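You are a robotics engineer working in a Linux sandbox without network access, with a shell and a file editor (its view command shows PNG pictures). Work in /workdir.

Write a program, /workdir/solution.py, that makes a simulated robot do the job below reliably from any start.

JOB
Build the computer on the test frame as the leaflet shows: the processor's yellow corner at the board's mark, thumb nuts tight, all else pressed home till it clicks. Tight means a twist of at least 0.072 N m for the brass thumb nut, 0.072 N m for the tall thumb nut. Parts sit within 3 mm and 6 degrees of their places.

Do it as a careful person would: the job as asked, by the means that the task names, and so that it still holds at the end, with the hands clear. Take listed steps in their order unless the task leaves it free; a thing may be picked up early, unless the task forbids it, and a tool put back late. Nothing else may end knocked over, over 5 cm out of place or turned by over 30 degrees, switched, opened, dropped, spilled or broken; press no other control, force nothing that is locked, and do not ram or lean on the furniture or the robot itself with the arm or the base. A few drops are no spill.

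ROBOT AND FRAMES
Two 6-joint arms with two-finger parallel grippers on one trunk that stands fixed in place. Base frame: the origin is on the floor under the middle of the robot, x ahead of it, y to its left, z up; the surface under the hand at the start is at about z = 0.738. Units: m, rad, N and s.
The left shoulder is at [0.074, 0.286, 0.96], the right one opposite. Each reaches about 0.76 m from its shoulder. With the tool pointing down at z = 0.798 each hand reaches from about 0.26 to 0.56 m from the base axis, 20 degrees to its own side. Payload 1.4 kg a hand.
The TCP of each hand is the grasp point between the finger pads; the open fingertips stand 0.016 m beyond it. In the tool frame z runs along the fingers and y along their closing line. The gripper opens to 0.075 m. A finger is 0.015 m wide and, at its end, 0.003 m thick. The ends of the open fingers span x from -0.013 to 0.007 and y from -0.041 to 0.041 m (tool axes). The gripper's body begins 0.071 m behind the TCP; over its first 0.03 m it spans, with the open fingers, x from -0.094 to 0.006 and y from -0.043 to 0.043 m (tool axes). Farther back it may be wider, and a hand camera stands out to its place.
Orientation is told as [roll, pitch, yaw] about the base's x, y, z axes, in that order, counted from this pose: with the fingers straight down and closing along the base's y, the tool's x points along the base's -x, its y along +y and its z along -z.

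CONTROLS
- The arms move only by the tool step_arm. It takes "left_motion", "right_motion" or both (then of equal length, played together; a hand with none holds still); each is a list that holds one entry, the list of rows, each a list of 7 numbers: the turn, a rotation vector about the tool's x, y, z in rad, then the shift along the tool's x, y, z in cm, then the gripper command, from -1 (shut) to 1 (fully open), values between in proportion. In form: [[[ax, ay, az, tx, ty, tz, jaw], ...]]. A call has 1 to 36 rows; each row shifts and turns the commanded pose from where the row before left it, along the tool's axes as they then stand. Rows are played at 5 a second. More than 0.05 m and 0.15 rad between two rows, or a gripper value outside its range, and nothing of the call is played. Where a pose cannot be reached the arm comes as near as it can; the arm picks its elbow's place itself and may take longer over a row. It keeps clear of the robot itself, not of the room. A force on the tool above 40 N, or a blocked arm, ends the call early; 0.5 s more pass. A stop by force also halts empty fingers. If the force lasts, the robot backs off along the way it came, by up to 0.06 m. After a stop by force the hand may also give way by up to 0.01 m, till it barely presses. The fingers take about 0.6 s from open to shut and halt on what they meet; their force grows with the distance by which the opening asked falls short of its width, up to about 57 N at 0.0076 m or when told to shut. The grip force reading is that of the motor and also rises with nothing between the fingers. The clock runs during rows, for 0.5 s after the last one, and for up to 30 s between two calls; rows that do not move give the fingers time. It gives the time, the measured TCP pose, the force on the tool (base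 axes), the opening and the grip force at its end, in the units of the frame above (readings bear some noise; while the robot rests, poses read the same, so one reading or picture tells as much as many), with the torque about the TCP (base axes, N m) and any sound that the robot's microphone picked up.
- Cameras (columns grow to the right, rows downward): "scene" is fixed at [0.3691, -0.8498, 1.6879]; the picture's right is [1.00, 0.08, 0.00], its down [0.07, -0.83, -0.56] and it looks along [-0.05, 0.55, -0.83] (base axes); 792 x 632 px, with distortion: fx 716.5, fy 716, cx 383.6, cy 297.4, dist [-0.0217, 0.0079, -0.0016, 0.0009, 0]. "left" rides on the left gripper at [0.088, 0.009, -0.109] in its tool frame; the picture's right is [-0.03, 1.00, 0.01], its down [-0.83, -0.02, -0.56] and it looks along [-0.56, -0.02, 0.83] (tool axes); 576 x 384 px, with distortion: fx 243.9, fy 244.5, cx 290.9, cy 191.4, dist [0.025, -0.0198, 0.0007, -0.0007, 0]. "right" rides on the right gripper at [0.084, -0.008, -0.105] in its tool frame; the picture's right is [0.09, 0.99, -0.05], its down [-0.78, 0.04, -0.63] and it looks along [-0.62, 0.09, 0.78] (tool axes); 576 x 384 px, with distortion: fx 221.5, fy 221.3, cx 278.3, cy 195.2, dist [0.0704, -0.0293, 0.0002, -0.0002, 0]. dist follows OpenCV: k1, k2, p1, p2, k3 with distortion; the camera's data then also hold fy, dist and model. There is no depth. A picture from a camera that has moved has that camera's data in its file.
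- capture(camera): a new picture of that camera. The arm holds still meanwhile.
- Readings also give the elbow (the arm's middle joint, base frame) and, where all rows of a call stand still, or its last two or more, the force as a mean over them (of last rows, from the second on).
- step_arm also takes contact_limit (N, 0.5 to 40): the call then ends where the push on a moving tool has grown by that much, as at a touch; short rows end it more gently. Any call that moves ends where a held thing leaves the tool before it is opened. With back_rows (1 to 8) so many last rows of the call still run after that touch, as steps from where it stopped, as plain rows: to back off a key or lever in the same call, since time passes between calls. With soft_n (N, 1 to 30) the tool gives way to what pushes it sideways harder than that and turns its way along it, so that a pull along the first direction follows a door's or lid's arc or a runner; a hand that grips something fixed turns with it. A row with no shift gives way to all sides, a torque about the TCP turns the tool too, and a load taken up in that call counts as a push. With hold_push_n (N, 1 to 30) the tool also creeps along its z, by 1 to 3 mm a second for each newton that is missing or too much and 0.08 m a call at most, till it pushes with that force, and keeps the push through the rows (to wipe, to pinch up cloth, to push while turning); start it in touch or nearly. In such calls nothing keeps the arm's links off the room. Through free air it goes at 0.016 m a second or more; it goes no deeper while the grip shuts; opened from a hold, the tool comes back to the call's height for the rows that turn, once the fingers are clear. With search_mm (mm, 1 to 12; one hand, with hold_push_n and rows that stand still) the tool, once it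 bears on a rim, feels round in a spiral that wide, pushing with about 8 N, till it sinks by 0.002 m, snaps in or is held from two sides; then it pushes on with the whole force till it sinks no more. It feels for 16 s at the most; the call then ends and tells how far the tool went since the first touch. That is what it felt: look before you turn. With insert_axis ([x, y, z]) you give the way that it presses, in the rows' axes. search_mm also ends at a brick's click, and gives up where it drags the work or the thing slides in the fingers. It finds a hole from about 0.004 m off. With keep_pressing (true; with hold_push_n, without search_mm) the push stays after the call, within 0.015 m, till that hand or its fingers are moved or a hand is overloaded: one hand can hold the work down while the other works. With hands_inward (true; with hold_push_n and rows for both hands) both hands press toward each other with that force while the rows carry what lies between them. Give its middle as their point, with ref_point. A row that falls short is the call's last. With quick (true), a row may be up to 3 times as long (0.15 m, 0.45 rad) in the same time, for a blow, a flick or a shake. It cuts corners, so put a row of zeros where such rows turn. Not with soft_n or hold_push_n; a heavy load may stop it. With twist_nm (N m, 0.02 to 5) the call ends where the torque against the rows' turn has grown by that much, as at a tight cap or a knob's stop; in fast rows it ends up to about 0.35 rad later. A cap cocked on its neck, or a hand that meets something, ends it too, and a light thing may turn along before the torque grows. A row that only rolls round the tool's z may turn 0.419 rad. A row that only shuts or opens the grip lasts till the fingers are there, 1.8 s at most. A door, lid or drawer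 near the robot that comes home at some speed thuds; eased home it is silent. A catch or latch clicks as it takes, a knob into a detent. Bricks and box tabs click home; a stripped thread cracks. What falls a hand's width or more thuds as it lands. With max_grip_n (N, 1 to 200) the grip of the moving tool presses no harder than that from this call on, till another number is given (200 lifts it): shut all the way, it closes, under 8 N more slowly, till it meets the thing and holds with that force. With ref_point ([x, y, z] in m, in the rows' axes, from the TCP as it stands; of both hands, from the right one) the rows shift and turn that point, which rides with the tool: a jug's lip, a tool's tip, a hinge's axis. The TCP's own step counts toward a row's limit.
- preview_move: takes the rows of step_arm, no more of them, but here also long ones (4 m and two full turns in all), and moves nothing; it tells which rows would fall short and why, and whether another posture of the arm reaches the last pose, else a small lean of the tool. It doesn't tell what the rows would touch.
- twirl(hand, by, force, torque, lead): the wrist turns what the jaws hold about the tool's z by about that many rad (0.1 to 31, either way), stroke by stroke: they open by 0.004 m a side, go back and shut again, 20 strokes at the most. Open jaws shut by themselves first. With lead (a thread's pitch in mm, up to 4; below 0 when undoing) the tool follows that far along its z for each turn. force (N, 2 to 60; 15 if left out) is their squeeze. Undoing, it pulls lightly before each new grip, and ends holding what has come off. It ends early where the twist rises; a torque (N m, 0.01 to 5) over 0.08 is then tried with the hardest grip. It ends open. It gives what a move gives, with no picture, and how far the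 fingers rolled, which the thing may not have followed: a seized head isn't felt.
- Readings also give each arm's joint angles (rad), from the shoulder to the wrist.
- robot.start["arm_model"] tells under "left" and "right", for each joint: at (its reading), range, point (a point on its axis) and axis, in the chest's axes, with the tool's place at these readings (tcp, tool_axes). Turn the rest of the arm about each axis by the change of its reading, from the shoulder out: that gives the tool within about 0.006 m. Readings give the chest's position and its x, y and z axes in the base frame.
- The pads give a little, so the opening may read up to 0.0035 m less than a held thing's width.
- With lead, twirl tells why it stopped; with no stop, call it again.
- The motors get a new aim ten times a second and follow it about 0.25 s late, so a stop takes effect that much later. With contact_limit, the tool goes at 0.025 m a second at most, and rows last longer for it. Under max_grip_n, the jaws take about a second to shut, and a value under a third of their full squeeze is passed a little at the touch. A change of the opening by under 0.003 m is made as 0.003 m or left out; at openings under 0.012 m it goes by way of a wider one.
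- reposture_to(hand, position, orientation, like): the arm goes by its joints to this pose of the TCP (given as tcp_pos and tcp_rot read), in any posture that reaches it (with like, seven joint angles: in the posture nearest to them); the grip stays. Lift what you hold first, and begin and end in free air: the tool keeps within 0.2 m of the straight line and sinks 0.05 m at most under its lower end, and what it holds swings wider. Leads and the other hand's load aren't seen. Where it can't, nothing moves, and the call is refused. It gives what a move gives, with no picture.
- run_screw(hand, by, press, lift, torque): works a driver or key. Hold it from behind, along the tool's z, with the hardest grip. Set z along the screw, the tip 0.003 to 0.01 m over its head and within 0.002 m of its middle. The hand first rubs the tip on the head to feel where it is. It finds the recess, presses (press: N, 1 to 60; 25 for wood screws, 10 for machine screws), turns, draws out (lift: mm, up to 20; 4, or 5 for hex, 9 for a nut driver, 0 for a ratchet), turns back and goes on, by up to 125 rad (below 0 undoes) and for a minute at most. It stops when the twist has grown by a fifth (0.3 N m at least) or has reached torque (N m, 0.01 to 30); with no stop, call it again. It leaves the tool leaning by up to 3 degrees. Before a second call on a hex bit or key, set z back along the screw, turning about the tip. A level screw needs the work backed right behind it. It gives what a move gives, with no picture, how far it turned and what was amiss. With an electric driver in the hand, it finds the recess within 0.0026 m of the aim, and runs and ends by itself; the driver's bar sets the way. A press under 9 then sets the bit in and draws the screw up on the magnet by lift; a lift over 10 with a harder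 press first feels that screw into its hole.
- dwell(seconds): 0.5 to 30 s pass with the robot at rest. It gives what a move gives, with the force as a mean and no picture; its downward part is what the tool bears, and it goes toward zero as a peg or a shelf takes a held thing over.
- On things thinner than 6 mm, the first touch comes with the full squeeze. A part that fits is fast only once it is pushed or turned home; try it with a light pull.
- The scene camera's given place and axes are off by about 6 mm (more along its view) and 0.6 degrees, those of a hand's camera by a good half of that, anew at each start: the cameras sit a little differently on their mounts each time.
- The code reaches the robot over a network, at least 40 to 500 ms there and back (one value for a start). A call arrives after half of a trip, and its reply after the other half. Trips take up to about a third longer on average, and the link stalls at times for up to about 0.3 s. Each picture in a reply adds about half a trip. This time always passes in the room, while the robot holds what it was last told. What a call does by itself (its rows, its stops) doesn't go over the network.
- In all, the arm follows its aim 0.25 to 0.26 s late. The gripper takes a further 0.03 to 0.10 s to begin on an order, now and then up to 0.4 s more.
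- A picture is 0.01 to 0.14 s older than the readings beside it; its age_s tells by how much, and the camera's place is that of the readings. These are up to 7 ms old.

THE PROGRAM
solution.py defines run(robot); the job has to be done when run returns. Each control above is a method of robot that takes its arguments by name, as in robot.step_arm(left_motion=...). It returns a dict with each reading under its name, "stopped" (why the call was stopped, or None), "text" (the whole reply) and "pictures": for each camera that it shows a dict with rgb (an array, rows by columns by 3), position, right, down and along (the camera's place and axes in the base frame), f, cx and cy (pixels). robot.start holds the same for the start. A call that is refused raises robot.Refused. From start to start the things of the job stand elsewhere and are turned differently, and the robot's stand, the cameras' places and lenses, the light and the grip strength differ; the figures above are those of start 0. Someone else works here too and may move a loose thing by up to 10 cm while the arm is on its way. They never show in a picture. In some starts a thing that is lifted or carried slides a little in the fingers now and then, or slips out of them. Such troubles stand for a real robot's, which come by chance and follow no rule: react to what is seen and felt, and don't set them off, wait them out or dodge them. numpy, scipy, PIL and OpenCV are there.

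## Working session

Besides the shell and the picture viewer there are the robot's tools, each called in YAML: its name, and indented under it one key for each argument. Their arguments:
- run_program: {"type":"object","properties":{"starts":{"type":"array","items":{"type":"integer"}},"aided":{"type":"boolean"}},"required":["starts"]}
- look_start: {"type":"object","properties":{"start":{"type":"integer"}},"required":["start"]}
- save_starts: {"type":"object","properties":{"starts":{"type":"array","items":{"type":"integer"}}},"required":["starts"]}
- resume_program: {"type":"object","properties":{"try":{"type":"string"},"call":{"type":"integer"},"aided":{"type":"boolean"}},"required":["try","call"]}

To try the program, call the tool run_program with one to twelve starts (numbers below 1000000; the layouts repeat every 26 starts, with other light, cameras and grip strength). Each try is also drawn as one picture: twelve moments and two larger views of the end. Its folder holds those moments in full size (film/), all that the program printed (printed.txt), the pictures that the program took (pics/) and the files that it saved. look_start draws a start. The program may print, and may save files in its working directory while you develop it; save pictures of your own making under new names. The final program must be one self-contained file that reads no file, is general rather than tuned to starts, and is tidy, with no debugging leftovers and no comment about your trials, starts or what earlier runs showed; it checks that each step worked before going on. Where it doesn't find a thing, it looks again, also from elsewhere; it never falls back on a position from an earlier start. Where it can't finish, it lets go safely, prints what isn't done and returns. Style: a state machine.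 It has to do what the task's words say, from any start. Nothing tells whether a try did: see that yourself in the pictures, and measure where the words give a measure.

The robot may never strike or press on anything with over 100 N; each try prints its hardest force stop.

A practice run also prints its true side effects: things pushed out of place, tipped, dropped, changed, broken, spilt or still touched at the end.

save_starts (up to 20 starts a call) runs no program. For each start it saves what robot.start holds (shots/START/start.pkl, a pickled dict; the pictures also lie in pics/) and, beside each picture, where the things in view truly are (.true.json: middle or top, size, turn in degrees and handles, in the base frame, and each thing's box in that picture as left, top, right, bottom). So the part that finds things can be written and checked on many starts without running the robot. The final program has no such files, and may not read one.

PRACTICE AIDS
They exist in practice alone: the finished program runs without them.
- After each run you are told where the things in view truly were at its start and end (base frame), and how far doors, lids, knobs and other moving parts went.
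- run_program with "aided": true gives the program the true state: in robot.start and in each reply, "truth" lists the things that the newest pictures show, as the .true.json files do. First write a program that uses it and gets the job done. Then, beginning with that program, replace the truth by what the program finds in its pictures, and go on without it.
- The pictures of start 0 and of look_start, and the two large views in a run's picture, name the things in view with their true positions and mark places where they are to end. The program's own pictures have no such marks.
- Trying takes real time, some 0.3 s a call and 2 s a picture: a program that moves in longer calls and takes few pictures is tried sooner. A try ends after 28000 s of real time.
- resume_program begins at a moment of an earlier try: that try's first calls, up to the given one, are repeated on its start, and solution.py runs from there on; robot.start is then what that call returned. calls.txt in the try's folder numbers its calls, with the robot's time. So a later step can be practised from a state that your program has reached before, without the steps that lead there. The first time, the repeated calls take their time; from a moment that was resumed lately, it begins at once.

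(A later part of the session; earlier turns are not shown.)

```bash
cd /workdir; cat src/c_parts.py; cat src/h_world.py
```

```text
# ---------------------------------------------------------------------------------------------
# The kit: how each part looks (mm at full size, standing as it is built in) and how it is held
# ---------------------------------------------------------------------------------------------

CORNERS = [(-1, -1), (1, -1), (1, 1), (-1, 1)]
STUDS = [(-78, -78), (78, -78), (78, 78), (-78, 56)]
POSTS = [(-50, 12), (40, 12)]


def frame_solids():
    solids = [box(105, 99.5, (8.1, 13.2), "slate"), box(45, (89.2, 97.3), film(13.2), "yellow")]
    for (x, y), (a, b) in zip(STUDS, CORNERS):
        solids += [rod(x, y, 3.6, (13.2, 25.2), "brass"), rod(x, y, (1.5, 1.1), (25.2, 35.5), "steel", 6),
                   rod(90 * a, 85 * b, 9, (0, 8.1), "black", 8)]
    return solids


def board_solids():
    solids = [box(85, 85, (0, 1.6), "green"),
              box(44.8, (63.5, 85), (1.6, 31.2), "mirror"), box(44.8, (63.5, 85), film(31.2), "steel"),
              box(about(-5, 23.4), about(12, 23.4), (1.6, 4.5), "white"),
              box(about(-5, 17), about(12, 17), film(4.5), "gold"),
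              prism([(-37, -20), (-28, -20), (-37, -11)], film(1.6), "yellow"),
              box(about(68.5, 2.8), about(16, 15), (1.6, 6.3), "white"),
              box(about(-73, 3.7), about(2, 23.2), (1.6, 8.4), "white"),
              box(about(-73, 1), about(2, 20.5), film(8.4), "black"),
              box(7.8, about(-78, 4), (1.6, 13.3), "mirror"), box(7.8, about(-78, 4), film(13.3), "steel"),
              box(6.3, about(-78, 2.5), film(13.3, 2), "mirror")]
    solids += [box(68.3, about(y, 3.8), (1.6, 8.3), "black") for y in (-36, -60)]
    solids += [rod(-4.3 + 10.55 * k, 52.1, 2.6, (1.6, 7.5), "steel", 8) for k in range(-3, 4)]
    for x, y in POSTS:
        solids += [rod(x, y, 4, (1.6, 12.5), "black"), rod(x, y, 1.5, (12.5, 24.5), "steel", 6)]
    for a, b in CORNERS:
        solids += [box((-5 + a * 13.1, -5 + a * 23.4), (12 + b * 20.6, 12 + b * 23.4), (4.5, 7.1), "white"),
                   box((-5 + a * 20.6, -5 + a * 23.4), (12 + b * 13.1, 12 + b * 20.6), (4.5, 7.1), "white")]
    return solids


def nut_solids(length, material):
    return [rod(0, 0, 5.8, (0, 1.7), material), rod(0, 0, 4.15, (1.7, length - 11), material),
            rod(0, 0, 6.5, (length - 11, length), material), rod(0, 0, 1.7, through(0, length), "shade", 8)]


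def processor_solids():
    return [box(20, 20, (0, 1.6), "green"), box(16.85, 16.85, (1.6, 4.3), "mirror"),
            box(16.85, 16.85, film(4.3), "steel"),
            prism([(-15.8, -15.8), (-7, -15.8), (-15.8, -7)], film(4.3, 2), "yellow")]


def storage_solids():
    solids = [box(6.35, 16.6, (0, 5), "black"), box(11, 30, (5, 6.6), "green"), box(11, 28, (6.6, 8.6), "copper")]
    solids += [box((11 * a, 11.02 * a), 28, (6.6, 15), "mirror") for a in (-1, 1)]
    return solids + [box(about(5 * k, 1), 28, (8.6, 15), "copper") for k in range(-2, 3)]


def sink_solids():
    solids = [box(19, 19, (0, 7), "steel"), box(30.3, 30, (7, 30.3), "mirror"), box(30.3, 30, film(30.3), "fins")]
    solids += [rod(25 * a, 25 * b, (1.6, 1), (30.3, 36), "steel", 6) for a, b in CORNERS]
    for a in (-1, 1):
        solids += [box((19 * a, 53 * a), 7.8, (4.8, 6.4), "steel"), rod(45 * a, 0, 2.1, film(6.4), "shade", 8)]
    return solids


def fan_solids():
    return [box(30, 30, (0, 15), "black"), rod(0, 0, 25, through(0, 15), "blades", 16), rod(0, 0, 11, film(15, 2), "orange")]


def guard_solids():
    layer = functools.partial(through, 5.4, 10)
    solids = [box(30, 30, layer(0), "white"), box(26.5, 26.5, layer(1), "shade"),
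              box(1, 26.5, layer(10), "white"), box(26.5, 1, layer(10), "white")]
    for k, radius in enumerate((26, 20, 13.5, 7)):
        solids += [rod(0, 0, radius + 1, layer(2 * k + 2), "white", 20), rod(0, 0, radius - 1, layer(2 * k + 3), "shade", 20)]
    for a, b in CORNERS:
        solids += [box((20.5 * a, 26.5 * a), (20.5 * b, 26.5 * b), layer(10), "white"),
                   rod(25 * a, 25 * b, (0.9, 1.5), (0, 5.4), "white", 6)]
    return solids


def memory_solids():
    return [box(66.7, 0.6, (0, 29.6), "green"), box(64, 3.45, (7, 31.5), "red"),
            box((-65, 7), 0.62, (0.3, 3.5), "gold"), box((10, 65), 0.62, (0.3, 3.5), "gold"),
            box((-58, -19.5), (-3.47, -3.45), (10, 26.5), "white")]


def card_solids():
    solids = [box(0.7, 34, (7.1, 46.2), "blue"), box(3.85, (-16, 6.4), (20.2, 42), "black"),
              box(5.9, (17.3, 34.9), (14.2, 30.1), "steel")]
    for start, end in ((-20, -10.2), (-7.8, 20)):
        solids += [box(0.7, (start, end), (0, 7.1), "blue"), box(0.72, (start + 1, end - 1), (0.6, 4.1), "gold")]
    return solids


def stick_solids():
    return [box(6, 2.25, (0, 11), "steel"), box(8.05, 3.85, (11, 43), "yellow")]


def tray_solids():
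    solids = [box(79.8, 49.9, (0, 3.4), "grey"),
              box(about(50, 10.4), about(-32.1, 6.9), (3.4, 12.6), "grey"), box(about(50, 6.3), about(-32.1, 2.5), film(12.6), "black")]
    for x, y, half, slit in ((0, 38.2, 69.5, 67), (0, 4.9, 69.5, 67), (-35, -32.1, 24.9, 21)):
        solids += [box(about(x, half), about(y, 4.8), (3.4, 10.2), "grey"), box(about(x, slit), about(y, 0.9), film(10.2), "black")]
    return solids


def carrier_solids():
    """Round, so as to cover the square carrier however it is turned under the processor."""
    return [rod(0, 0, 38, (0, 2.6), "black"), rod(0, 0, 18, (2.6, 11.1), "black")]


def shoulder_bar_solids():
    return [box((0, 155), about(80 * k, 40), (790, 850), "finger") for k in range(-5, 6)]


def finger_solids(opening):
    rings = [(14, -4.4, 6.6, 0, 2.5), (0, -16, 7.3, -0.1, 4.6), (-14, -28, 7.3, 0.6, 7.2), (-43, -70, 6.6, 4, 20)]
    solids = []
    for side in (-1, 1):
        corners = [[(x, side * (opening / MM / 2 + y), z) for x, y in ((x0, y0), (x1, y0), (x1, y1), (x0, y1))]
                   for z, x0, x1, y0, y1 in rings]
        solids += [Solid(a, b, "finger") for a, b in zip(corners, corners[1:])]
    return solids


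def palm_solids(opening):
    """Roughly, what else of a hand may hide things."""
    half = opening / MM / 2
    roots = [box((-90, 8), (side * (half - 1), side * (half + 28)), (-75, -39), "finger") for side in (-1, 1)]
    return roots + [box((-98, 8), 46, (-210, -58), "finger")]


class Grasp:
    """The jaws close on a point of the part. bite is where that point lies in the tool's axes: toward the corner
    of the fingertips that is lowest as the part is taken, standing or lying."""

    def __init__(self, point, closing, width, depth, lean, cost, lying):
        self.point, self.width, self.lean, self.cost = np.array(point) * MM, width * MM, lean, cost
        tipping = lean - lying * np.copysign(np.pi / 2, lean)
        self.bite = np.array([np.clip(2.7 * tipping, -1, 1) * (depth - 3) / 2 * (depth >= TIP) - 0.5, 0, depth]) * MM
        self.hand = closing @ turn(1, np.pi - lean) @ shift(-self.bite)

    def tool(self, scale):
        return shift(self.point * scale) @ self.hand


def pinch(points, closings, width, depth, leans=range(-60, 61, 10), cost=0.0, lying=False):
    """Grasps from either side. A lean above zero lowers the camera; the first point is the best."""
    return [Grasp(point, closing @ side, width, depth, lean * DEG, cost + norm(np.subtract(point, points[0])) / 25, lying)
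            for point in points for closing in closings for side in yaws(2) for lean in leans]


UPRIGHT, OVERTURNED = np.eye(4), turn(0, np.pi)
ON_X_FACES = [turn(1, -np.pi / 2), turn(1, np.pi / 2)]
ON_Y_FACES = [turn(0, -np.pi / 2), turn(0, np.pi / 2)]
ALONG_X, ALONG_Y, ALONG_Z = [turn(2, np.pi / 2)], [np.eye(4)], [turn(0, np.pi / 2)]
ACROSS_Z = [turn(2, np.pi / 2) @ turn(0, np.pi / 2)]
DEEP, MIDWAY, TIP, VERY_TIP, END = 4, 10, 12, 14, 16
ALL_ROUND, FINE = range(-140, 141, 10), range(-55, 56, 5)


class Kind:
    """A sort of part.

    turns: in how many ways round it fits its seat. lookalikes: turns about its middle that hardly change its
    outline. rests: how it is laid out; tumbles: how else it may lie after a fall; stable: the numbers of those
    of both in which it may be set down. perch: how high its holder keeps it (mm); wobble: how far it may tilt
    as it lies (degrees). squeeze: grip force (N). mouth: how far above its seat it meets its guides (mm).
    handed: whether it is thin and may pass from hand to hand. weight: in N, where it makes an arm sag.
    deck: the height of a broad face on which a fallen part may come to lie (mm).
    """

    def __init__(self, name, solids, grasps=(), turns=1, lookalikes=(), rests=(UPRIGHT,), tumbles=(), stable=(0,),
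                 perch=0.0, wobble=0.5, squeeze=30, mouth=0.0, clicks=True, handed=False, weight=0.0, deck=0.0):
        self.name, self.shape, self.grasps, self.stable = name, Shape(solids), list(grasps), stable
        self.turns, self.rests, self.usual_rests = yaws(turns), np.array([*rests, *tumbles]), len(rests)
        self.lookalikes = shift(self.shape.middle) @ np.array([UPRIGHT, *lookalikes]) @ shift(-self.shape.middle)
        self.perch, self.wobble, self.squeeze, self.mouth = perch * MM, wobble, squeeze, mouth * MM
        self.clicks, self.handed, self.weight, self.deck = clicks, handed, weight, deck * MM
        self.presses = pinch([(0, 0, self.shape.high[2] / MM)], yaws(24)[:12], 0, END, range(-30, 61, 10), 3 * handed)
        self.presses += [grasp for grasp in self.grasps if handed and norm(grasp.point[:2]) < 0.01]


def nut_kind(name, length, material):
    head = [(0, 0, length - 5.5)]
    grasps = (pinch(head, ALONG_Y, 12.8, MIDWAY, range(-30, 31, 10)) + pinch(head, ALONG_Y, 12.8, TIP, range(-135, 136, 5), 0.2, True)
              + pinch([(0, 0, length / 2)], ALONG_Z, length, TIP, [0], 0.6))
    return Kind(name, nut_solids(length, material), grasps, turns=24, lookalikes=[OVERTURNED],
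                rests=[ON_X_FACES[0], UPRIGHT], tumbles=[OVERTURNED], stable=(0, 1), wobble=1.5, squeeze=20, mouth=9,
                clicks=False)


FRAME = Kind("test frame", frame_solids(), [grasp for x, y in STUDS for grasp in pinch([(x, y, 20)], yaws(16)[:8], 7.2, MIDWAY)],
             lookalikes=yaws(4)[1:], wobble=0.05, squeeze=57, weight=2.6, deck=13.2)
BOARD = Kind("mainboard", board_solids(),
             pinch([(x, 74.2, 21) for x in (0, -30, 30)], ALONG_Y, 21.5, DEEP)
             + pinch([(x, -36, 6) for x in (0, -30, 30, -55, 55)], ALONG_Y, 7.6, TIP, cost=1.5)
             + [grasp for x, y in POSTS for grasp in pinch([(x, y, 8.5)], yaws(16)[:8], 8, MIDWAY, cost=2)],
             wobble=0.05, squeeze=57, mouth=10.3, clicks=False, weight=2.6, deck=3)
BRASS_NUT = nut_kind("brass thumb nut", 20, "brass")
TALL_NUT = nut_kind("tall thumb nut", 36, "black")
PROCESSOR = Kind("processor", processor_solids(), pinch([(x, 0, 1.4) for x in (0, -8, 8)], ALONG_Y, 40, VERY_TIP)
                 + pinch([(0, y, 1.4) for y in (0, -8, 8)], ALONG_X, 40, VERY_TIP)
                 + pinch([(0, 0, 2.4)], ALONG_X + ALONG_Y, 40, VERY_TIP, cost=1.5),
                 lookalikes=yaws(4)[1:], perch=11.2, squeeze=15, mouth=2.6, clicks=False)
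STORAGE = Kind("storage module", storage_solids(), pinch([(0, y, 10.5) for y in (0, -20, 20)], ALONG_X, 22, MIDWAY)
               + pinch([(0, 0, 10)], ALONG_Y, 60, MIDWAY, cost=0.5), turns=2, mouth=4.5)
SINK = Kind("heat sink", sink_solids(), pinch([(0, 0, 22)], ALONG_X + ALONG_Y, 60.4, DEEP)
            + [grasp for way in yaws(4)[:2] for x in (-22, 22)
               for grasp in pinch(apply(way, [(x, 0, 23)]), [way], 60.4, MIDWAY, FINE, 1)],
            turns=2, squeeze=40, mouth=10.8, clicks=False, weight=1.6)
FAN = Kind("cooling fan", fan_solids(), pinch([(x, 0, 9) for x in (0, -12, 12, -24, 24)], ALONG_Y, 60, MIDWAY, FINE),
           turns=4, mouth=5.7)
GUARD = Kind("fan guard", guard_solids(), pinch([(x, 0, 8) for x in (0, -12, 12, -24, 24)], ALONG_Y, 60, VERY_TIP, FINE),
             turns=4, squeeze=20, mouth=5.4)
MEMORY = Kind("memory module", memory_solids(), pinch([(x, 0, 23) for x in (0, -25, 25)], ALONG_Y, 6.9, DEEP)
              + pinch([(x, 0, 25) for x in (0, -45, 45, -58, 58)], ALONG_Y, 6.9, MIDWAY, range(-65, 66, 10), 0.2)
              + [grasp for x in (-48, 48) for grasp in pinch([(x, 0, 15.7)], ACROSS_Z, 31.5, VERY_TIP, ALL_ROUND, 3, True)]
              + [grasp for x in (-45, 45) for grasp in pinch([(x, 0, 19)], ALONG_Y, 6.9, DEEP, [-130, -110, -90, -70, 70, 90, 110, 130], 1)],
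              lookalikes=[turn(2, np.pi), *shift(7 * MM * UP) @ OVERTURNED @ yaws(2)], tumbles=ON_Y_FACES, stable=(), perch=3.5,
              squeeze=40, mouth=6, handed=True)
STICK = Kind("boot stick", stick_solids(), pinch([(0, 0, 33)], ALONG_Y, 7.7, DEEP) + pinch([(0, 0, 33)], ALONG_X, 16.1, DEEP)
             + pinch([(0, 0, z) for z in (37, 14)], ALONG_X, 16.1, VERY_TIP, ALL_ROUND, 0.5, True),
             turns=2, tumbles=ON_Y_FACES[:1], stable=(0, 1), perch=3.5, mouth=10, handed=True)
CARD = Kind("network card", card_solids(), pinch([(0, -4, 34)], ALONG_X, 7.7, DEEP) + pinch([(0, -5, 36)], ALONG_X, 7.7, MIDWAY, cost=0.2)
            + [grasp for x in (-4, 4) for grasp in pinch([(x, 26.1, 22.1)], ALONG_Y + ALONG_Z, 16.8, VERY_TIP, ALL_ROUND, 1, True)],
            lookalikes=[turn(1, np.pi)], rests=ON_X_FACES, stable=(0, 1), wobble=5, mouth=6.5, handed=True)
TRAY = Kind("slotted stand", tray_solids(), pinch([(-35, -32.1, 7)], ALONG_X, 49.8, VERY_TIP, FINE)
            + pinch([(-35, -32.1, 7)], ALONG_Y, 9.6, VERY_TIP, cost=0.5) + pinch([(50, -32.1, 8)], ALONG_X, 20.8, VERY_TIP, FINE, 1),
            lookalikes=yaws(2)[1:], wobble=0.05, squeeze=40, deck=5)
CARRIER = Kind("chip carrier", carrier_solids())
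SHOULDER_BAR = Shape(shoulder_bar_solids())
NUTS = (BRASS_NUT, TALL_NUT)
KIT = [FRAME, BOARD, GUARD, CARD, FAN, STORAGE, SINK, TRAY, MEMORY, MEMORY, STICK, PROCESSOR, CARRIER,
       *[BRASS_NUT] * 4, *[TALL_NUT] * 2]


# ---------------------------------------------------------------------------------------------
# What is known of the things on the table, kept up to date from the hands' pictures
# ---------------------------------------------------------------------------------------------

class Thing:
    """A part whose pose is kept against its parent: the table, an arm or another thing. No parent: not found."""

    def __init__(self, world, kind):
        self.world, self.kind = world, kind
        self.parent, self.grasp, self.hint, self.home, self.seated = None, None, None, None, False
        self.pose = UnknownPose(world.belief, np.eye(4), 0.0)
        self.evidence, self.looks, self.failures = np.zeros(len(kind.lookalikes)), 0, collections.Counter()
        self.wobble = kind.wobble

    def support(self):
        if self.parent is None:
            raise Setback(f"the {self.kind.name} has been lost from sight")
        return self.parent

    def placed(self):
        return self.support().placed() @ self.pose.placed()

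    @property
    def T(self):
        return self.support().T @ self.pose.T

    @property
    def found(self):
        return self.parent.found if isinstance(self.parent, Thing) else self.parent is not None

    @property
    def shape(self):
        return self.kind.shape.scaled(self.world.size)

    @property
    def middle(self):
        return apply(self.T, self.shape.middle[None])[0]

    @property
    def lookalikes(self):
        return pose(self.kind.lookalikes[:, :3, :3], self.kind.lookalikes[:, :3, 3] * self.world.size)

    @property
    def certainty(self):
        """How strong the evidence is that the part lies this way round."""
        return -self.evidence[1:].max(initial=-np.inf)

    def chain(self):
        """The things that carry this one, the lowest first, and then this one."""
        return [*(self.parent.chain() if isinstance(self.parent, Thing) else ()), self]

    def riders(self):
        return [thing for thing in self.world.things if thing.parent is self]

    def attach(self, parent, placed=None, covariance=0.0, seated=False):
        self.pose.assign(parent.placed().inverse() @ (placed or self.placed()), covariance)
        self.parent, self.seated = parent, seated

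    def lose(self):
        """Forget the pose, but for a hint of where to look."""
        for rider in self.riders() if self.kind is TRAY else ():
            rider.lose()
        self.hint, self.parent = self.T if self.found else self.hint, None

    def relabel(self, turned):
        """Give the part other axes of its own, without moving it."""
        self.pose.assign(self.pose.placed() @ turned, 0.0)
        for rider in self.riders():
            rider.pose.assign(self.world.belief.certain(inverse(turned)) @ rider.pose.placed(), 0.0)

    def play(self, axes, degrees, millimetres):
        return play(self.T, axes, degrees, millimetres)

    def freedom(self):
        """How the part may have moved unnoticed: sliding between the fingers, or on what it lies on."""
        if isinstance(self.parent, Arm):
            give = 0.4 if self.kind is MEMORY else 1.5
            return self.play(self.parent.T @ shift((0, 0, 0.01)), (give, 8, give), (3, 0.4, 3))
        if self.seated:
            return self.play(shift(self.middle), 0.01, (0.15, 0.15, 0.01))
        tilt = 1.5 if isinstance(self.parent, Thing) else self.wobble
        return self.play(shift(self.middle), (tilt, tilt, 5), (4, 4, min(tilt, 1)))


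def range_doubt(T, middle):
    """Covariance of what a camera tells poorly of a small, far thing at a pose: its distance and its slant."""
    ray = middle - inverse(T)[:3, 3]
    along, A = np.outer(unit(ray), unit(ray)), adjoint(shift(middle)) * (ray @ ray)
    return A @ np.block([[0.8 ** 2 * (np.eye(3) - along), 0 * along], [0 * along, 0.06 ** 2 * along]]) @ A.T


class World:
    def __init__(self, robot, kinds):
        self.belief = Belief()
        trunk = UnknownPose(self.belief, shift((0, 0, 0.9)), spread((0.7, 1, 0), 0))
        self.arms = [Arm(robot, hand, self.belief, trunk) for hand in SHOULDER]
        self.scale = Unknown(self.belief, [0.97], 0.04)
        self.table = UnknownPose(self.belief, shift((0, 0, 0.74)), spread(0, (0, 0, 8)))
        self.things = [Thing(self, kind) for kind in kinds]
        self.chart = None

    @property
    def size(self):
        return self.scale.value[0]

    @property
    def level(self):
        return self.table.T[2, 3]

    def sized(self, place):
        """A shift given in mm at full size."""
        offset = np.array(place) * MM
        return Placed(shift(offset * self.size), np.outer(np.r_[0, 0, 0, offset], self.scale.J))

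    def known(self, but=()):
        return [thing for thing in self.things if thing.found and thing not in but]

    def of_kind(self, *kinds):
        return [thing for thing in self.things if thing.kind in kinds]

    def held_by(self, arm):
        return next((thing for thing in self.things if thing.parent is arm), None)

    def other(self, arm):
        return self.arms[arm is self.arms[0]]

    def bodies(self, view, but=()):
        """Shapes and poses, in the camera's axes, of all that may show in a view."""
        eye = inverse(view.arm.T @ view.arm.mount.T)
        hands = [(shape, eye @ arm.T) for arm, shape in view.hands]
        return [*hands, (SHOULDER_BAR, eye), *[(thing.shape, eye @ thing.T) for thing in self.known(but)]]

    def look(self, arm):
        """A new picture, with the arms as they stand now."""
        view = View(arm.capture(), arm.tint, np.median(arm.woods, 0))
        arm.woods.append(view.wood)
        view.hands = [(copy.copy(one), Shape(finger_solids(one.opening) + palm_solids(one.opening))) for one in (arm, self.other(arm))]
        view.arm = view.hands[0][0]
        return view

    def seen_from(self, view, placed):
        """A pose in the camera's axes. A kit that is larger than believed looks nearer."""
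        seen = view.arm.camera().inverse() @ placed
        seen.J[3:] -= np.outer(seen.T[:3, 3] @ seen.T[:3, :3] / self.size, self.scale.J)
        return seen

    def reading(self, seen, fit):
        """A fit as a measurement for the filter."""
        damping = np.linalg.inv(self.belief.covariance(seen.J) + spread(2, 3)) * 0.1
        miss = to_twist(inverse(seen.T) @ fit.pose) + np.linalg.solve(fit.information + damping, fit.gradient)
        return seen.J, miss, fit.information / 4

    def learn(self, J, miss, information):
        self.belief.update(J, miss, information / max(1, self.belief.surprise(J, miss, information) / 14) ** 2)

    def see_fingers(self, view):
        """The fingers in a picture tell where the camera sits on the hand."""
        seen = view.arm.mount.placed().inverse()
        fit = Fit(view, Shape(finger_solids(view.arm.opening)), seen.T, self.belief.covariance(seen.J) + spread(0.3, 1),
                  [(Shape(palm_solids(view.arm.opening)), seen.T)], (12, 6, 3, 2))
        self.last = fit, 0, 0  #DBG
        if fit.quality > 0.55:
            J, miss, information = self.reading(seen, fit)
            self.learn(J, miss, blunted(information, play(np.eye(4), shift((0, 0, 0.012)), 1.2, 0.4)))

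    def tell_apart(self, view, thing, fit, doubt, others):
        """Add to the evidence on which way round a thing lies, and return the fit for the likeliest way."""
        fits = [fit] + [Fit(view, thing.shape, fit.pose @ turned, doubt, others, (5, 3, 2)) for turned in thing.lookalikes[1:]]
        thing.evidence += lookalike_evidence(view, thing.shape, [one.pose for one in fits], others)
        thing.evidence += [one.quality * min(fit.length, 150) for one in fits]
        best, ways = thing.evidence.argmax(), thing.lookalikes
        thing.relabel(ways[best])
        thing.evidence = thing.evidence[abs(ways[best] @ ways[:, None] - ways).sum((2, 3)).argmin(1)] - thing.evidence[best]
        return fits[best]

    def track(self, view, thing):
        """Refine a thing's pose. True: it is there; False: it is not; None: the view does not show its place."""
        held, freedom = isinstance(thing.parent, Arm), thing.freedom()
        seen, shape, others = self.seen_from(view, thing.placed()), thing.shape, self.bodies(view, [thing])
        doubt = 2 * self.belief.covariance(seen.J) + spread(0.3, 0.5)
        fit = search(view, shape, seen.T, doubt, others)
        if fit.length < 15:
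            return None
        if fit.quality < 0.55 or self.belief.surprise(*self.reading(seen, fit)) > 12:
            moved = search(view, shape, fit.pose, doubt + freedom, others)
            fit = moved if moved.quality > fit.quality + (0.1 if held else 0.02) else fit
        self.last = fit, self.belief.surprise(*self.reading(seen, fit)), self.reading(seen, fit)[1]  #DBG
        if fit.quality + (0.4 * max(colour_match(view, shape, fit.pose, others), 0) if thing.kind in NUTS else 0) < 0.4:
            return False
        if not held and thing.certainty < 400:
            fit = self.tell_apart(view, thing, fit, doubt + 0.1 * freedom, others)
        J, miss, information = self.reading(self.seen_from(view, thing.placed()), fit)
        if held and view.arm.hand != thing.parent.hand:
            information = blunted(information, range_doubt(fit.pose, shape.middle))
        for share in (0.03, 0.2, 1, 4):
            if fit.quality > 0.5 and self.belief.surprise(J, miss, information) > 14:
                thing.pose.loosen(share * freedom)
                thing.looks = 0
        thing.looks = thing.looks + 1 if held else 1
        self.learn(J, miss, information / thing.looks ** 2)
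        return True
```

```bash
cd /workdir; cat src/j_transfer.py
```

```text
# ---------------------------------------------------------------------------------------------
# Choosing hand and grasp, and where to set a part down when one grasp cannot do it all
# ---------------------------------------------------------------------------------------------

STAND_OFF, ARMS_LENGTH, LEG_COST = 0.035, 0.07, 2.5
ORIENTATIONS = pose(Rotation.from_quat(np.random.default_rng(0).normal(size=(1500, 4))).as_matrix(), np.zeros((1500, 3)))
SLIDES = np.array([shift(distance * way[:3, 0]) @ turn(2, angle * DEG) for distance in (0, 0.018, 0.034, 0.06, 0.09, 0.12, 0.16)
                   for way in yaws(12 if distance else 1) for angle in (0, -10, 10, -20, 20, -35, 35, -50, 50)])


def backed_off(poses, distance=STAND_OFF):
    """Where a hand comes from to take hold, and goes to after letting go: back along the fingers, and up."""
    return shift(distance * unit(UP - poses[..., :3, 2])) @ poses


def gape(world, grasp, skew=0.0):
    """How far the jaws open to pass over a part that is skewed against them by some angle."""
    return min(round(grasp.width * world.size / np.cos(skew) + 0.022 * np.tan(skew) + 0.009, 3), FULL_OPENING)


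class Leg:
    """What one hand does with a part. It takes the part turned some way round, with the hand off the grasp by a
    misfit. It brings the part to a station, to a meeting with the other hand's grasp, or some way round to its seat.
    With no grasp, it draws the part to a station from the pose `touch`."""

    def __init__(self, arm, grasp, turned=UPRIGHT, misfit=UPRIGHT):
        self.arm, self.grasp, self.turned, self.misfit = arm, grasp, turned, misfit
        self.station = self.meeting = self.taker = self.way = self.touch = None


class Grips:
    """The cost of holding a part with each arm and grasp, for any poses of the part."""

    def __init__(self, world, thing, grasps=None):
        self.world, self.thing, self.grasps = world, thing, grasps or thing.kind.grasps
        self.tools = np.array([grasp.tool(world.size) for grasp in self.grasps])
        if isinstance(thing.parent, Arm):
            self.tools[self.grasps.index(thing.grasp)] = inverse(thing.pose.T)
        self.clutter = Clutter.around(world, but=[thing])
        self.clutter.level = np.clip(apply(thing.T, thing.shape.corners)[:, 2].min(), world.level - 0.003, world.level)
        own = np.array([[grasp.cost + thing.failures[arm.hand, grasp] for grasp in self.grasps] for arm in world.arms])
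        self.own = self.by_clearance(self.tools[None], own[None], Clutter(-np.inf, [(np.eye(4), thing.shape.blocks)]))[0]

    def by_reach(self, hands):
        """Costs by pose, arm and grasp, of hand poses given by pose and grasp."""
        lean, slant = angle_from_up(-hands[..., :3, 2]), abs(hands[..., 2, 1])
        costs = np.stack([np.where((lean < 1.2) & (slant < 0.65), lean ** 2 + 4 * slant, np.inf)] * 2, 1) + self.own
        for a, arm in enumerate(self.world.arms):
            for height in (0, 0.025):
                p, g = np.nonzero(np.isfinite(costs[:, a]))
                room = arm.room(raised(hands[p, g], height))
                costs[p, a, g] += np.where(room > 0.03, 5 * np.maximum(0.25 - room, 0), np.inf)
        return costs

    def by_clearance(self, hands, costs, clutter, skew=0.0):
        """These costs, raised where the hand comes close to clutter."""
        costs, openings = costs.copy(), np.array([gape(self.world, grasp, skew) for grasp in self.grasps])
        for (a, arm), opening in itertools.product(enumerate(self.world.arms), np.unique(openings)):
            balls = hand_balls(arm, opening)
            balls[:, 3] += 0.03 * np.maximum(-balls[:, 2], 0)
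            pairs = np.argwhere(np.isfinite(costs[:, a]) & (openings == opening))
            for p, g in (batch.T for batch in np.array_split(pairs, len(pairs) // 1000 + 1)):
                gap = clutter.gap(hands[p, g], balls, 0.002)
                if clutter is self.clutter:
                    gap = np.minimum(gap, clutter.gap(backed_off(hands[p, g], 0.02), balls, 0.002))
                costs[p, a, g] += np.where(gap > -0.001, 400 * (0.002 - gap), np.inf)
        return costs

    def at(self, T):
        """Costs by arm and grasp of holding the part in a pose, and the ways round that cost least."""
        hands = (T @ self.thing.kind.turns)[:, None] @ self.tools
        costs = self.by_clearance(hands, self.by_reach(hands), self.clutter)
        return costs.min(0), self.thing.kind.turns[costs.argmin(0)]

    def taking(self):
        """Like at(), for the part as it lies, with the misfits that the closing jaws put right."""
        hands = (self.thing.T @ self.thing.kind.turns)[:, None] @ self.tools
        bites = shift(np.array([grasp.bite for grasp in self.grasps]))
        pivots, wide = shift((hands @ bites)[..., :3, 3]), np.array([grasp.width > 0.025 for grasp in self.grasps])
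        best, turned, misfits = np.full(self.own.shape, np.inf), *np.zeros((2, *self.own.shape, 4, 4))
        if isinstance(self.thing.parent, Arm):
            best[self.world.arms.index(self.thing.parent), self.grasps.index(self.thing.grasp)] = 0
            return best, turned + UPRIGHT, misfits + UPRIGHT
        for skew, side in itertools.product(np.arange(0, 36 if self.thing.parent is self.world.table else 1, 7) * DEG, (1, -1)):
            skewed = pivots @ turn(2, side * skew) @ inverse(pivots) @ hands
            costs = self.by_reach(skewed) + 12 * skew + np.where(wide & (skew > 0.3), np.inf, 0)
            costs = self.by_clearance(skewed, np.where(costs < best, costs, np.inf), self.clutter, skew)
            better, way = costs.min(0) < best, costs.argmin(0)
            best[better], turned[better] = costs.min(0)[better], self.thing.kind.turns[way][better]
            misfits[better] = (inverse(hands) @ skewed)[way, np.arange(len(wide))][better]
        return best, turned, misfits


def free_spots(world, thing, shunned=()):
    """Places on the table with room for a part, spread out: the roomiest, then tighter ones that both arms reach.

    shunned: circles to keep out of."""
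    spots = np.array(list(itertools.product(np.arange(0.2, 0.66, 0.02), np.arange(-0.6, 0.61, 0.02), [world.level + 0.01])))
    clutter, chart = Clutter.around(world, but=[thing]), world.chart
    clutter.level = -np.inf
    room = np.minimum(clutter.gap(shift(spots), np.zeros((1, 4)), 0.2), chart.to_edge[chart.cells(spots)])
    for middle, radius in shunned:
        room = np.minimum(room, norm(spots[:, :2] - middle[:2]) - radius)
    stretch = np.max([norm(spots[:, :2] - place[:2]) for place in SHOULDER.values()], 0)
    roomy = np.minimum(room - thing.shape.radius, 0.06) - 0.02 * norm(spots[:, :2] - (0.36, 0))
    shared = np.minimum(room - 0.6 * thing.shape.radius, 0.03) - 0.1 * np.maximum(stretch - 0.52, 0) - (stretch > 0.63)
    chosen = []
    for merits, most in ((roomy, 16), (shared, 22)):
        for spot in spots[np.argsort(-merits)[:(merits > 0.012).sum()]]:
            if len(chosen) < most and all(norm(spot - other) > 0.03 + 0.15 * norm(spot[:2] - (0.36, 0)) for other in chosen):
                chosen.append(spot)
    return np.array(chosen).reshape(-1, 3)


def stations(world, thing, shunned=()):
    """Poses in which a part may be set down on the table."""
    shape, poses, beside = thing.shape, [], Clutter(-np.inf, Clutter.around(world, but=[thing]).groups, world.chart)
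    for spot, rest in itertools.product(free_spots(world, thing, shunned), thing.kind.rests[list(thing.kind.stable)]):
        height = world.level - ((shape.corners - shape.middle) @ rest[2, :3]).min()
        ways = yaws(12)[:max(12 // len(thing.kind.turns), 1) if rest[2, 2] > 0.9 else 12]
        lying = shift((*spot[:2], height)) @ ways @ rest @ shift(-shape.middle)
        poses += list(lying[beside.gap(lying, part_balls(shape)) > 0.009])
    return [T for T in poses if thing.parent is not world.table or astray(thing.T, T @ thing.kind.turns).min() > 0.3]


@functools.cache
def passing_costs(world, kind):
    """Costs, by the left hand's grasp and the right hand's, of passing a part from one to the other."""
    tools = np.array([grasp.tool(world.size) for grasp in kind.grasps])
    openings = np.array([gape(world, grasp) for grasp in kind.grasps])
    facing = tools[:, :3, 2] @ tools[:, :3, 2].T
    gaps = np.zeros_like(facing)
    for left, right in itertools.product(np.unique(openings), repeat=2):
        blocks, balls = np.vstack([Shape(finger_solids(left)).blocks, HAND_BLOCKS[1:]]), hand_balls(world.arms[1], right)
        balls[:, 3] += 0.15 * np.maximum(-balls[:, 2], 0)
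        for g in np.flatnonzero(openings == left):
            others = (openings == right) & (facing[g] < 0.6)
            gaps[g, others] = Clutter(-np.inf, [(tools[g], blocks)]).gap(tools[others], balls, 0.012)
    return np.where(gaps > 0.003, LEG_COST + 150 * (0.012 - gaps) + (facing + 0.2) ** 2, np.inf)


def meeting(world, thing, tools):
    """A pose in the air, over the table if may be, in which the left and the right hand can hold a part from these poses."""
    def clear(arm, hand, other_hand):
        way, balls = hand @ shift([(0, 0, 0), (0, 0, -ARMS_LENGTH)]), hand_balls(arm, 0.03)
        other_arm = Clutter(-np.inf, [forearm(world.other(arm), other_hand)])
        return clutter.gap(way, balls).min() > 0.025 and other_arm.gap(way, balls, 0.07).min() > 0.06

    places = [(x, y, world.level + z) for x in (0.3, 0.37, 0.44) for y in (-0.1, 0, 0.1) for z in (0.15, 0.2)]
    poses = (shift(places)[:, None] @ ORIENTATIONS @ shift(-thing.shape.middle)).reshape(-1, 4, 4)
    over_table, clutter = world.chart.to_edge[world.chart.cells(np.array(places))], Clutter.around(world, but=[thing])
    costs = np.repeat(15 * np.maximum(0.06 - over_table, 0), len(ORIENTATIONS))
    for arm, tool in zip(world.arms, tools):
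        hands = poses @ tool
        room = np.minimum(arm.room(hands), arm.room(hands @ shift((0, 0, -ARMS_LENGTH))))
        costs += np.where(room > 0.15, 4 * np.maximum(0.5 - room, 0), np.inf) + (1 + (hands @ arm.mount.T)[:, 2, 2]) ** 2
    for k in np.argsort(costs)[:min(np.isfinite(costs).sum(), 40)]:
        left, right = poses[k] @ tools
        if clear(world.arms[0], left, right) and clear(world.arms[1], right, left):
            return poses[k], costs[k]
    return None, np.inf


class Route:
    """The cheapest way to bring a part to a pose. Where circles are shunned, it first goes to a station outside them.

    A hold is an arm with a grasp, numbered arm by arm. The hold changes at stations on the table or from hand to
    hand; each such change is checked in full only once it is part of the cheapest way."""

    def __init__(self, world, thing, goal, shunned=()):
        self.world, self.thing, self.shunned, self.grips = world, thing, shunned, Grips(world, thing)
        self.taking, self.turned, self.misfits = self.grips.taking()
        self.ending, self.ways = self.grips.at(goal)
        steepness = np.array([max(abs(grasp.lean) - 0.7, 0) for grasp in self.grips.grasps])
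        self.count, self.ending = len(steepness), 1.5 * self.ending + 20 * thing.kind.clicks * steepness ** 2
        self.ending += 35 * (thing.kind is MEMORY) * steepness
        if isinstance(thing.parent, Arm) and thing.failures[thing.parent.hand, thing.grasp] >= 2:
            self.ending[self.taking == 0] += 4 * LEG_COST
        roundabout = shunned or not (self.taking + self.ending).min() < self.taking.min() + self.ending.min() + LEG_COST
        self.places = stations(world, thing, shunned) if roundabout else []
        turns = thing.kind.turns[::len(thing.kind.turns) // 12 or 1]
        self.holding = np.array([self.grips.by_reach((T @ turns)[:, None] @ self.grips.tools).min(0).ravel() for T in self.places]
                                + [np.full(2 * self.count, np.inf)])
        self.passing = np.full((2 * self.count, 2 * self.count), np.inf)
        if roundabout and thing.kind not in NUTS:
            costs = passing_costs(world, thing.kind) + (self.grips.own[0][:, None] + self.grips.own[1]) / 4
            costs += 3 * LEG_COST * (not thing.kind.handed)
            self.passing[:self.count, self.count:], self.passing[self.count:, :self.count] = costs, costs.T
            self.passing[np.tile([grasp.bite[2] > TIP * MM for grasp in self.grips.grasps], 2)] += 3 * LEG_COST
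        self.station_ways, self.meetings = {}, {}

    def cheapest(self):
        """The holds of the cheapest way, each with the station at which it ends, if at any."""
        onward, choices = self.ending.ravel(), []
        for legs_before in (3, 2, 1, 0):
            leaving = self.holding + onward
            options = self.holding + leaving.min(1)[:, None] + LEG_COST
            if legs_before or not self.shunned:
                options = np.vstack([options, self.passing + onward[:, None], self.ending.ravel()])
            onward = options.min(0)
            choices.insert(0, (options.argmin(0), leaving.argmin(1)))
        hold, way = (self.taking.ravel() + onward).argmin(), []
        self.cost = self.taking.ravel()[hold] + onward[hold]
        for chosen, leavers in choices if np.isfinite(self.cost) else ():
            station = chosen[hold] if chosen[hold] < len(self.holding) else None
            way.append((hold, station))
            hold = chosen[hold] - len(self.holding) if station is None else leavers[station]
            if hold == 2 * self.count:
                return way
        return way + [(hold, None)] if way else []

    def checked(self, way):
        """Whether all changes of hold on a way have been checked. If not, the first that was not is checked now."""
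        for (hold, station), (after, _) in zip(way, way[1:] + [(None, None)]):
            if station is not None and station not in self.station_ways:
                costs, ways = self.grips.at(self.places[station])
                self.holding[station], self.station_ways[station] = costs.ravel(), ways.reshape(-1, 4, 4)
                return False
            if station is None and after is not None and (hold, after) not in self.meetings:
                T, cost = meeting(self.world, self.thing, self.grips.tools[np.sort((hold, after)) % self.count])
                self.meetings[hold, after] = self.meetings[after, hold] = T
                self.passing[[hold, after], [after, hold]] += max(cost - 1.5, 0) / 2
                return False
        return True

    def first_leg(self):
        way = self.cheapest()
        while not self.checked(way):
            way = self.cheapest()
        if not way:
            return None
        (hold, station), grasps = way[0], self.grips.grasps
        a, g = divmod(hold, self.count)
        self.thing.note = '%.1f ' % self.cost + ''.join('LR'[k // self.count] + '%.0f' % (grasps[k % self.count].lean / DEG) + str((grasps[k % self.count].point * 1e3).round().astype(int).tolist()).replace(' ', '') + ('=' if s is None else '_') for k, s in way) + ('~%.0f' % (norm(to_twist(self.misfits[a, g])[:3]) / DEG)).replace('~0', '')  #DBG
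        leg = Leg(self.world.arms[a], grasps[g], self.turned[a, g], self.misfits[a, g])
        if station is not None:
            leg.station = self.places[station] @ self.station_ways[station][hold]
        elif len(way) > 1:
            leg.meeting, leg.taker = self.meetings[hold, way[1][0]], grasps[way[1][0] % self.count]
        else:
            leg.way = self.ways[a, g]
        return leg


def astray(home, T):
    """How far pose(s) of a thing are from where it first stood, as a share of what may remain at the end."""
    moved = to_twist(inverse(home) @ T)
    return np.maximum(norm(moved[..., :3]) / (30 * DEG), norm(moved[..., 3:]) / 0.05)


def clear_slides(world, thing, poses):
    """Whether a thing, with all that it carries, can slide to each of some poses; and the clutter that stays behind."""
    load = [one for one in world.known() if thing in one.chain()]
    clutter, chart = Clutter.around(world, but=load), world.chart
    widest = max(load, key=lambda one: one.shape.radius)
    points = apply(inverse(thing.T) @ widest.T, part_balls(widest.shape)[:, :3])
    balls, beside = np.c_[points, np.zeros(len(points))], Clutter(-np.inf, clutter.groups, chart)
    least = min(0.012, beside.gap(thing.T, balls) - 0.001)
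    inside = chart.to_edge[chart.cells(poses[:, :3, 3])] >= min(widest.shape.radius, chart.to_edge[chart.cells(thing.T[:3, 3])])
    return np.array([ok and beside.gap(straight(thing.T, T, 0.02), balls).min() > least for ok, T in zip(inside, poses)]), clutter


def sliding(world, thing, riders=(), leeway=0.75):
    """The leg that slides a thing to where parts that ride on it, each given with its pose, are best within reach.
    None if it stands well enough."""
    home = thing.T if thing.home is None else min(thing.home @ thing.lookalikes, key=lambda T: -np.trace(inverse(T) @ thing.T))
    poses = np.array([thing.T, *home @ SLIDES])
    far = astray(home, poses)
    costs = np.where(far < leeway, far + 1.5 * (far > 0.75), np.inf)
    for rider, T in riders:
        grips, some = Grips(world, rider), np.isfinite(costs)
        hands = (T @ rider.kind.turns[::len(rider.kind.turns) // 12 or 1])[:, None] @ grips.tools
        cramped = grips.by_clearance(hands, np.zeros((len(hands), *grips.own.shape)), grips.clutter)
        reach = grips.by_reach(((poses[some] @ inverse(thing.T))[:, None, None] @ hands).reshape(-1, *hands.shape[1:]))
        costs[some] += 2 * (reach.reshape(some.sum(), -1) + np.minimum(cramped.ravel(), 6)).min(1)
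        costs += 40 * np.maximum(remoteness(poses @ inverse(thing.T) @ T) - 0.54, 0) * (rider.kind in NUTS)
    order = np.argsort(costs)[:min((costs < costs[0] - 1).sum(), 250)]
    if not len(order):
        return None
    grips, (clear, clutter) = Grips(world, thing), clear_slides(world, thing, poses[order])
    taking, hands = grips.at(thing.T)[0], poses[order, None] @ grips.tools
    totals = grips.by_clearance(hands, grips.by_reach(hands) + taking + np.where(clear, 2 * costs[order], np.inf)[:, None, None], clutter)
    if not np.isfinite(totals.min()):
        return None
    k, a, g = np.unravel_index(totals.argmin(), totals.shape)
    leg = Leg(world.arms[a], grips.grasps[g])
    leg.station = poses[order[k]]
    trace('slide', 'LR'[a], grips.grasps[g].lean / DEG, grips.grasps[g].width * 1e3, to_twist(inverse(thing.T) @ leg.station)[2:5] * (57, 1e3, 1e3), costs[0], costs[order[k]], taking[a, g])  #DBG
    return leg


def dragging(world, thing):
    """The leg in which shut fingertips, set behind a part or a ledge of it, draw it nearer. None if there is none."""
    arm = min(world.arms, key=lambda arm: norm(thing.middle - SHOULDER[arm.hand]))
    back, grips, balls = inward(arm, shift(thing.middle)), Grips(world, thing), hand_balls(arm, 0)
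    leans = turn(1, -np.array([40, 50, 56]) * DEG)[:, None] @ turn(2, np.array([-90, 90]) * DEG)
    tips = (turn(2, np.arctan2(-back[1], -back[0])) @ leans @ DOWN @ shift(-END * MM * UP)).reshape(-1, 4, 4)
    behind, heights = np.arange(-0.01, min(thing.shape.radius, 0.04) + 0.025, 0.003), world.level + np.arange(0.001, 0.04, 0.0015)
    part, best, best_merit = Clutter(world.level, [(thing.T, thing.shape.blocks)]), None, -np.inf
    for way in turn(2, np.arange(-75, 76, 15) * DEG)[:, :3, :3] @ back:
        moves = shift(np.outer((0.025, 0.05, 0.075), way))
        clear = clear_slides(world, thing, moves @ thing.T)[0]
        if not clear.any():
            continue
        move = moves[clear][-1]
        gain = 40 * move[:3, 3] @ back - 0.3 * min(grips.at(move @ thing.T)[0].min(), 7)
        for tip in tips:
            hands = shift((thing.middle * (1, 1, 0) - np.outer(behind, way))[:, None] + np.outer(heights, UP)) @ tip
            hands = hands[np.arange(len(behind)), (part.gap(hands, balls, 0.001) > 0).argmax(1)]
            ledges = np.maximum.accumulate(hands[:, 2, 3]) - hands[:, 2, 3]
            passage = shift(np.outer((0, 0.5, 1), move[:3, 3]))[:, None] @ raised(hands, 0.002)
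            usable = (arm.room(passage).min(0) > 0.02) & (grips.clutter.gap(passage, balls).min(0) > 0.002)
            merits = np.where(usable, gain + 500 * np.minimum(ledges, 0.008) - 20 * behind + tip[2, 2] ** 2, -np.inf)
            if merits.max() > best_merit:
                best, best_merit = Leg(arm, None), merits.max()
                best.station, best.touch = move @ thing.T, hands[merits.argmax()]
                best.note = move[:2, 3] * 1e3, behind[merits.argmax()] * 1e3, ledges[merits.argmax()] * 1e3, angle_from_up(-tip[:3, 2]) / DEG, arm.room(best.touch) * 1e3  #DBG
    trace('drag', *best.note if best else ())  #DBG
    return best
```

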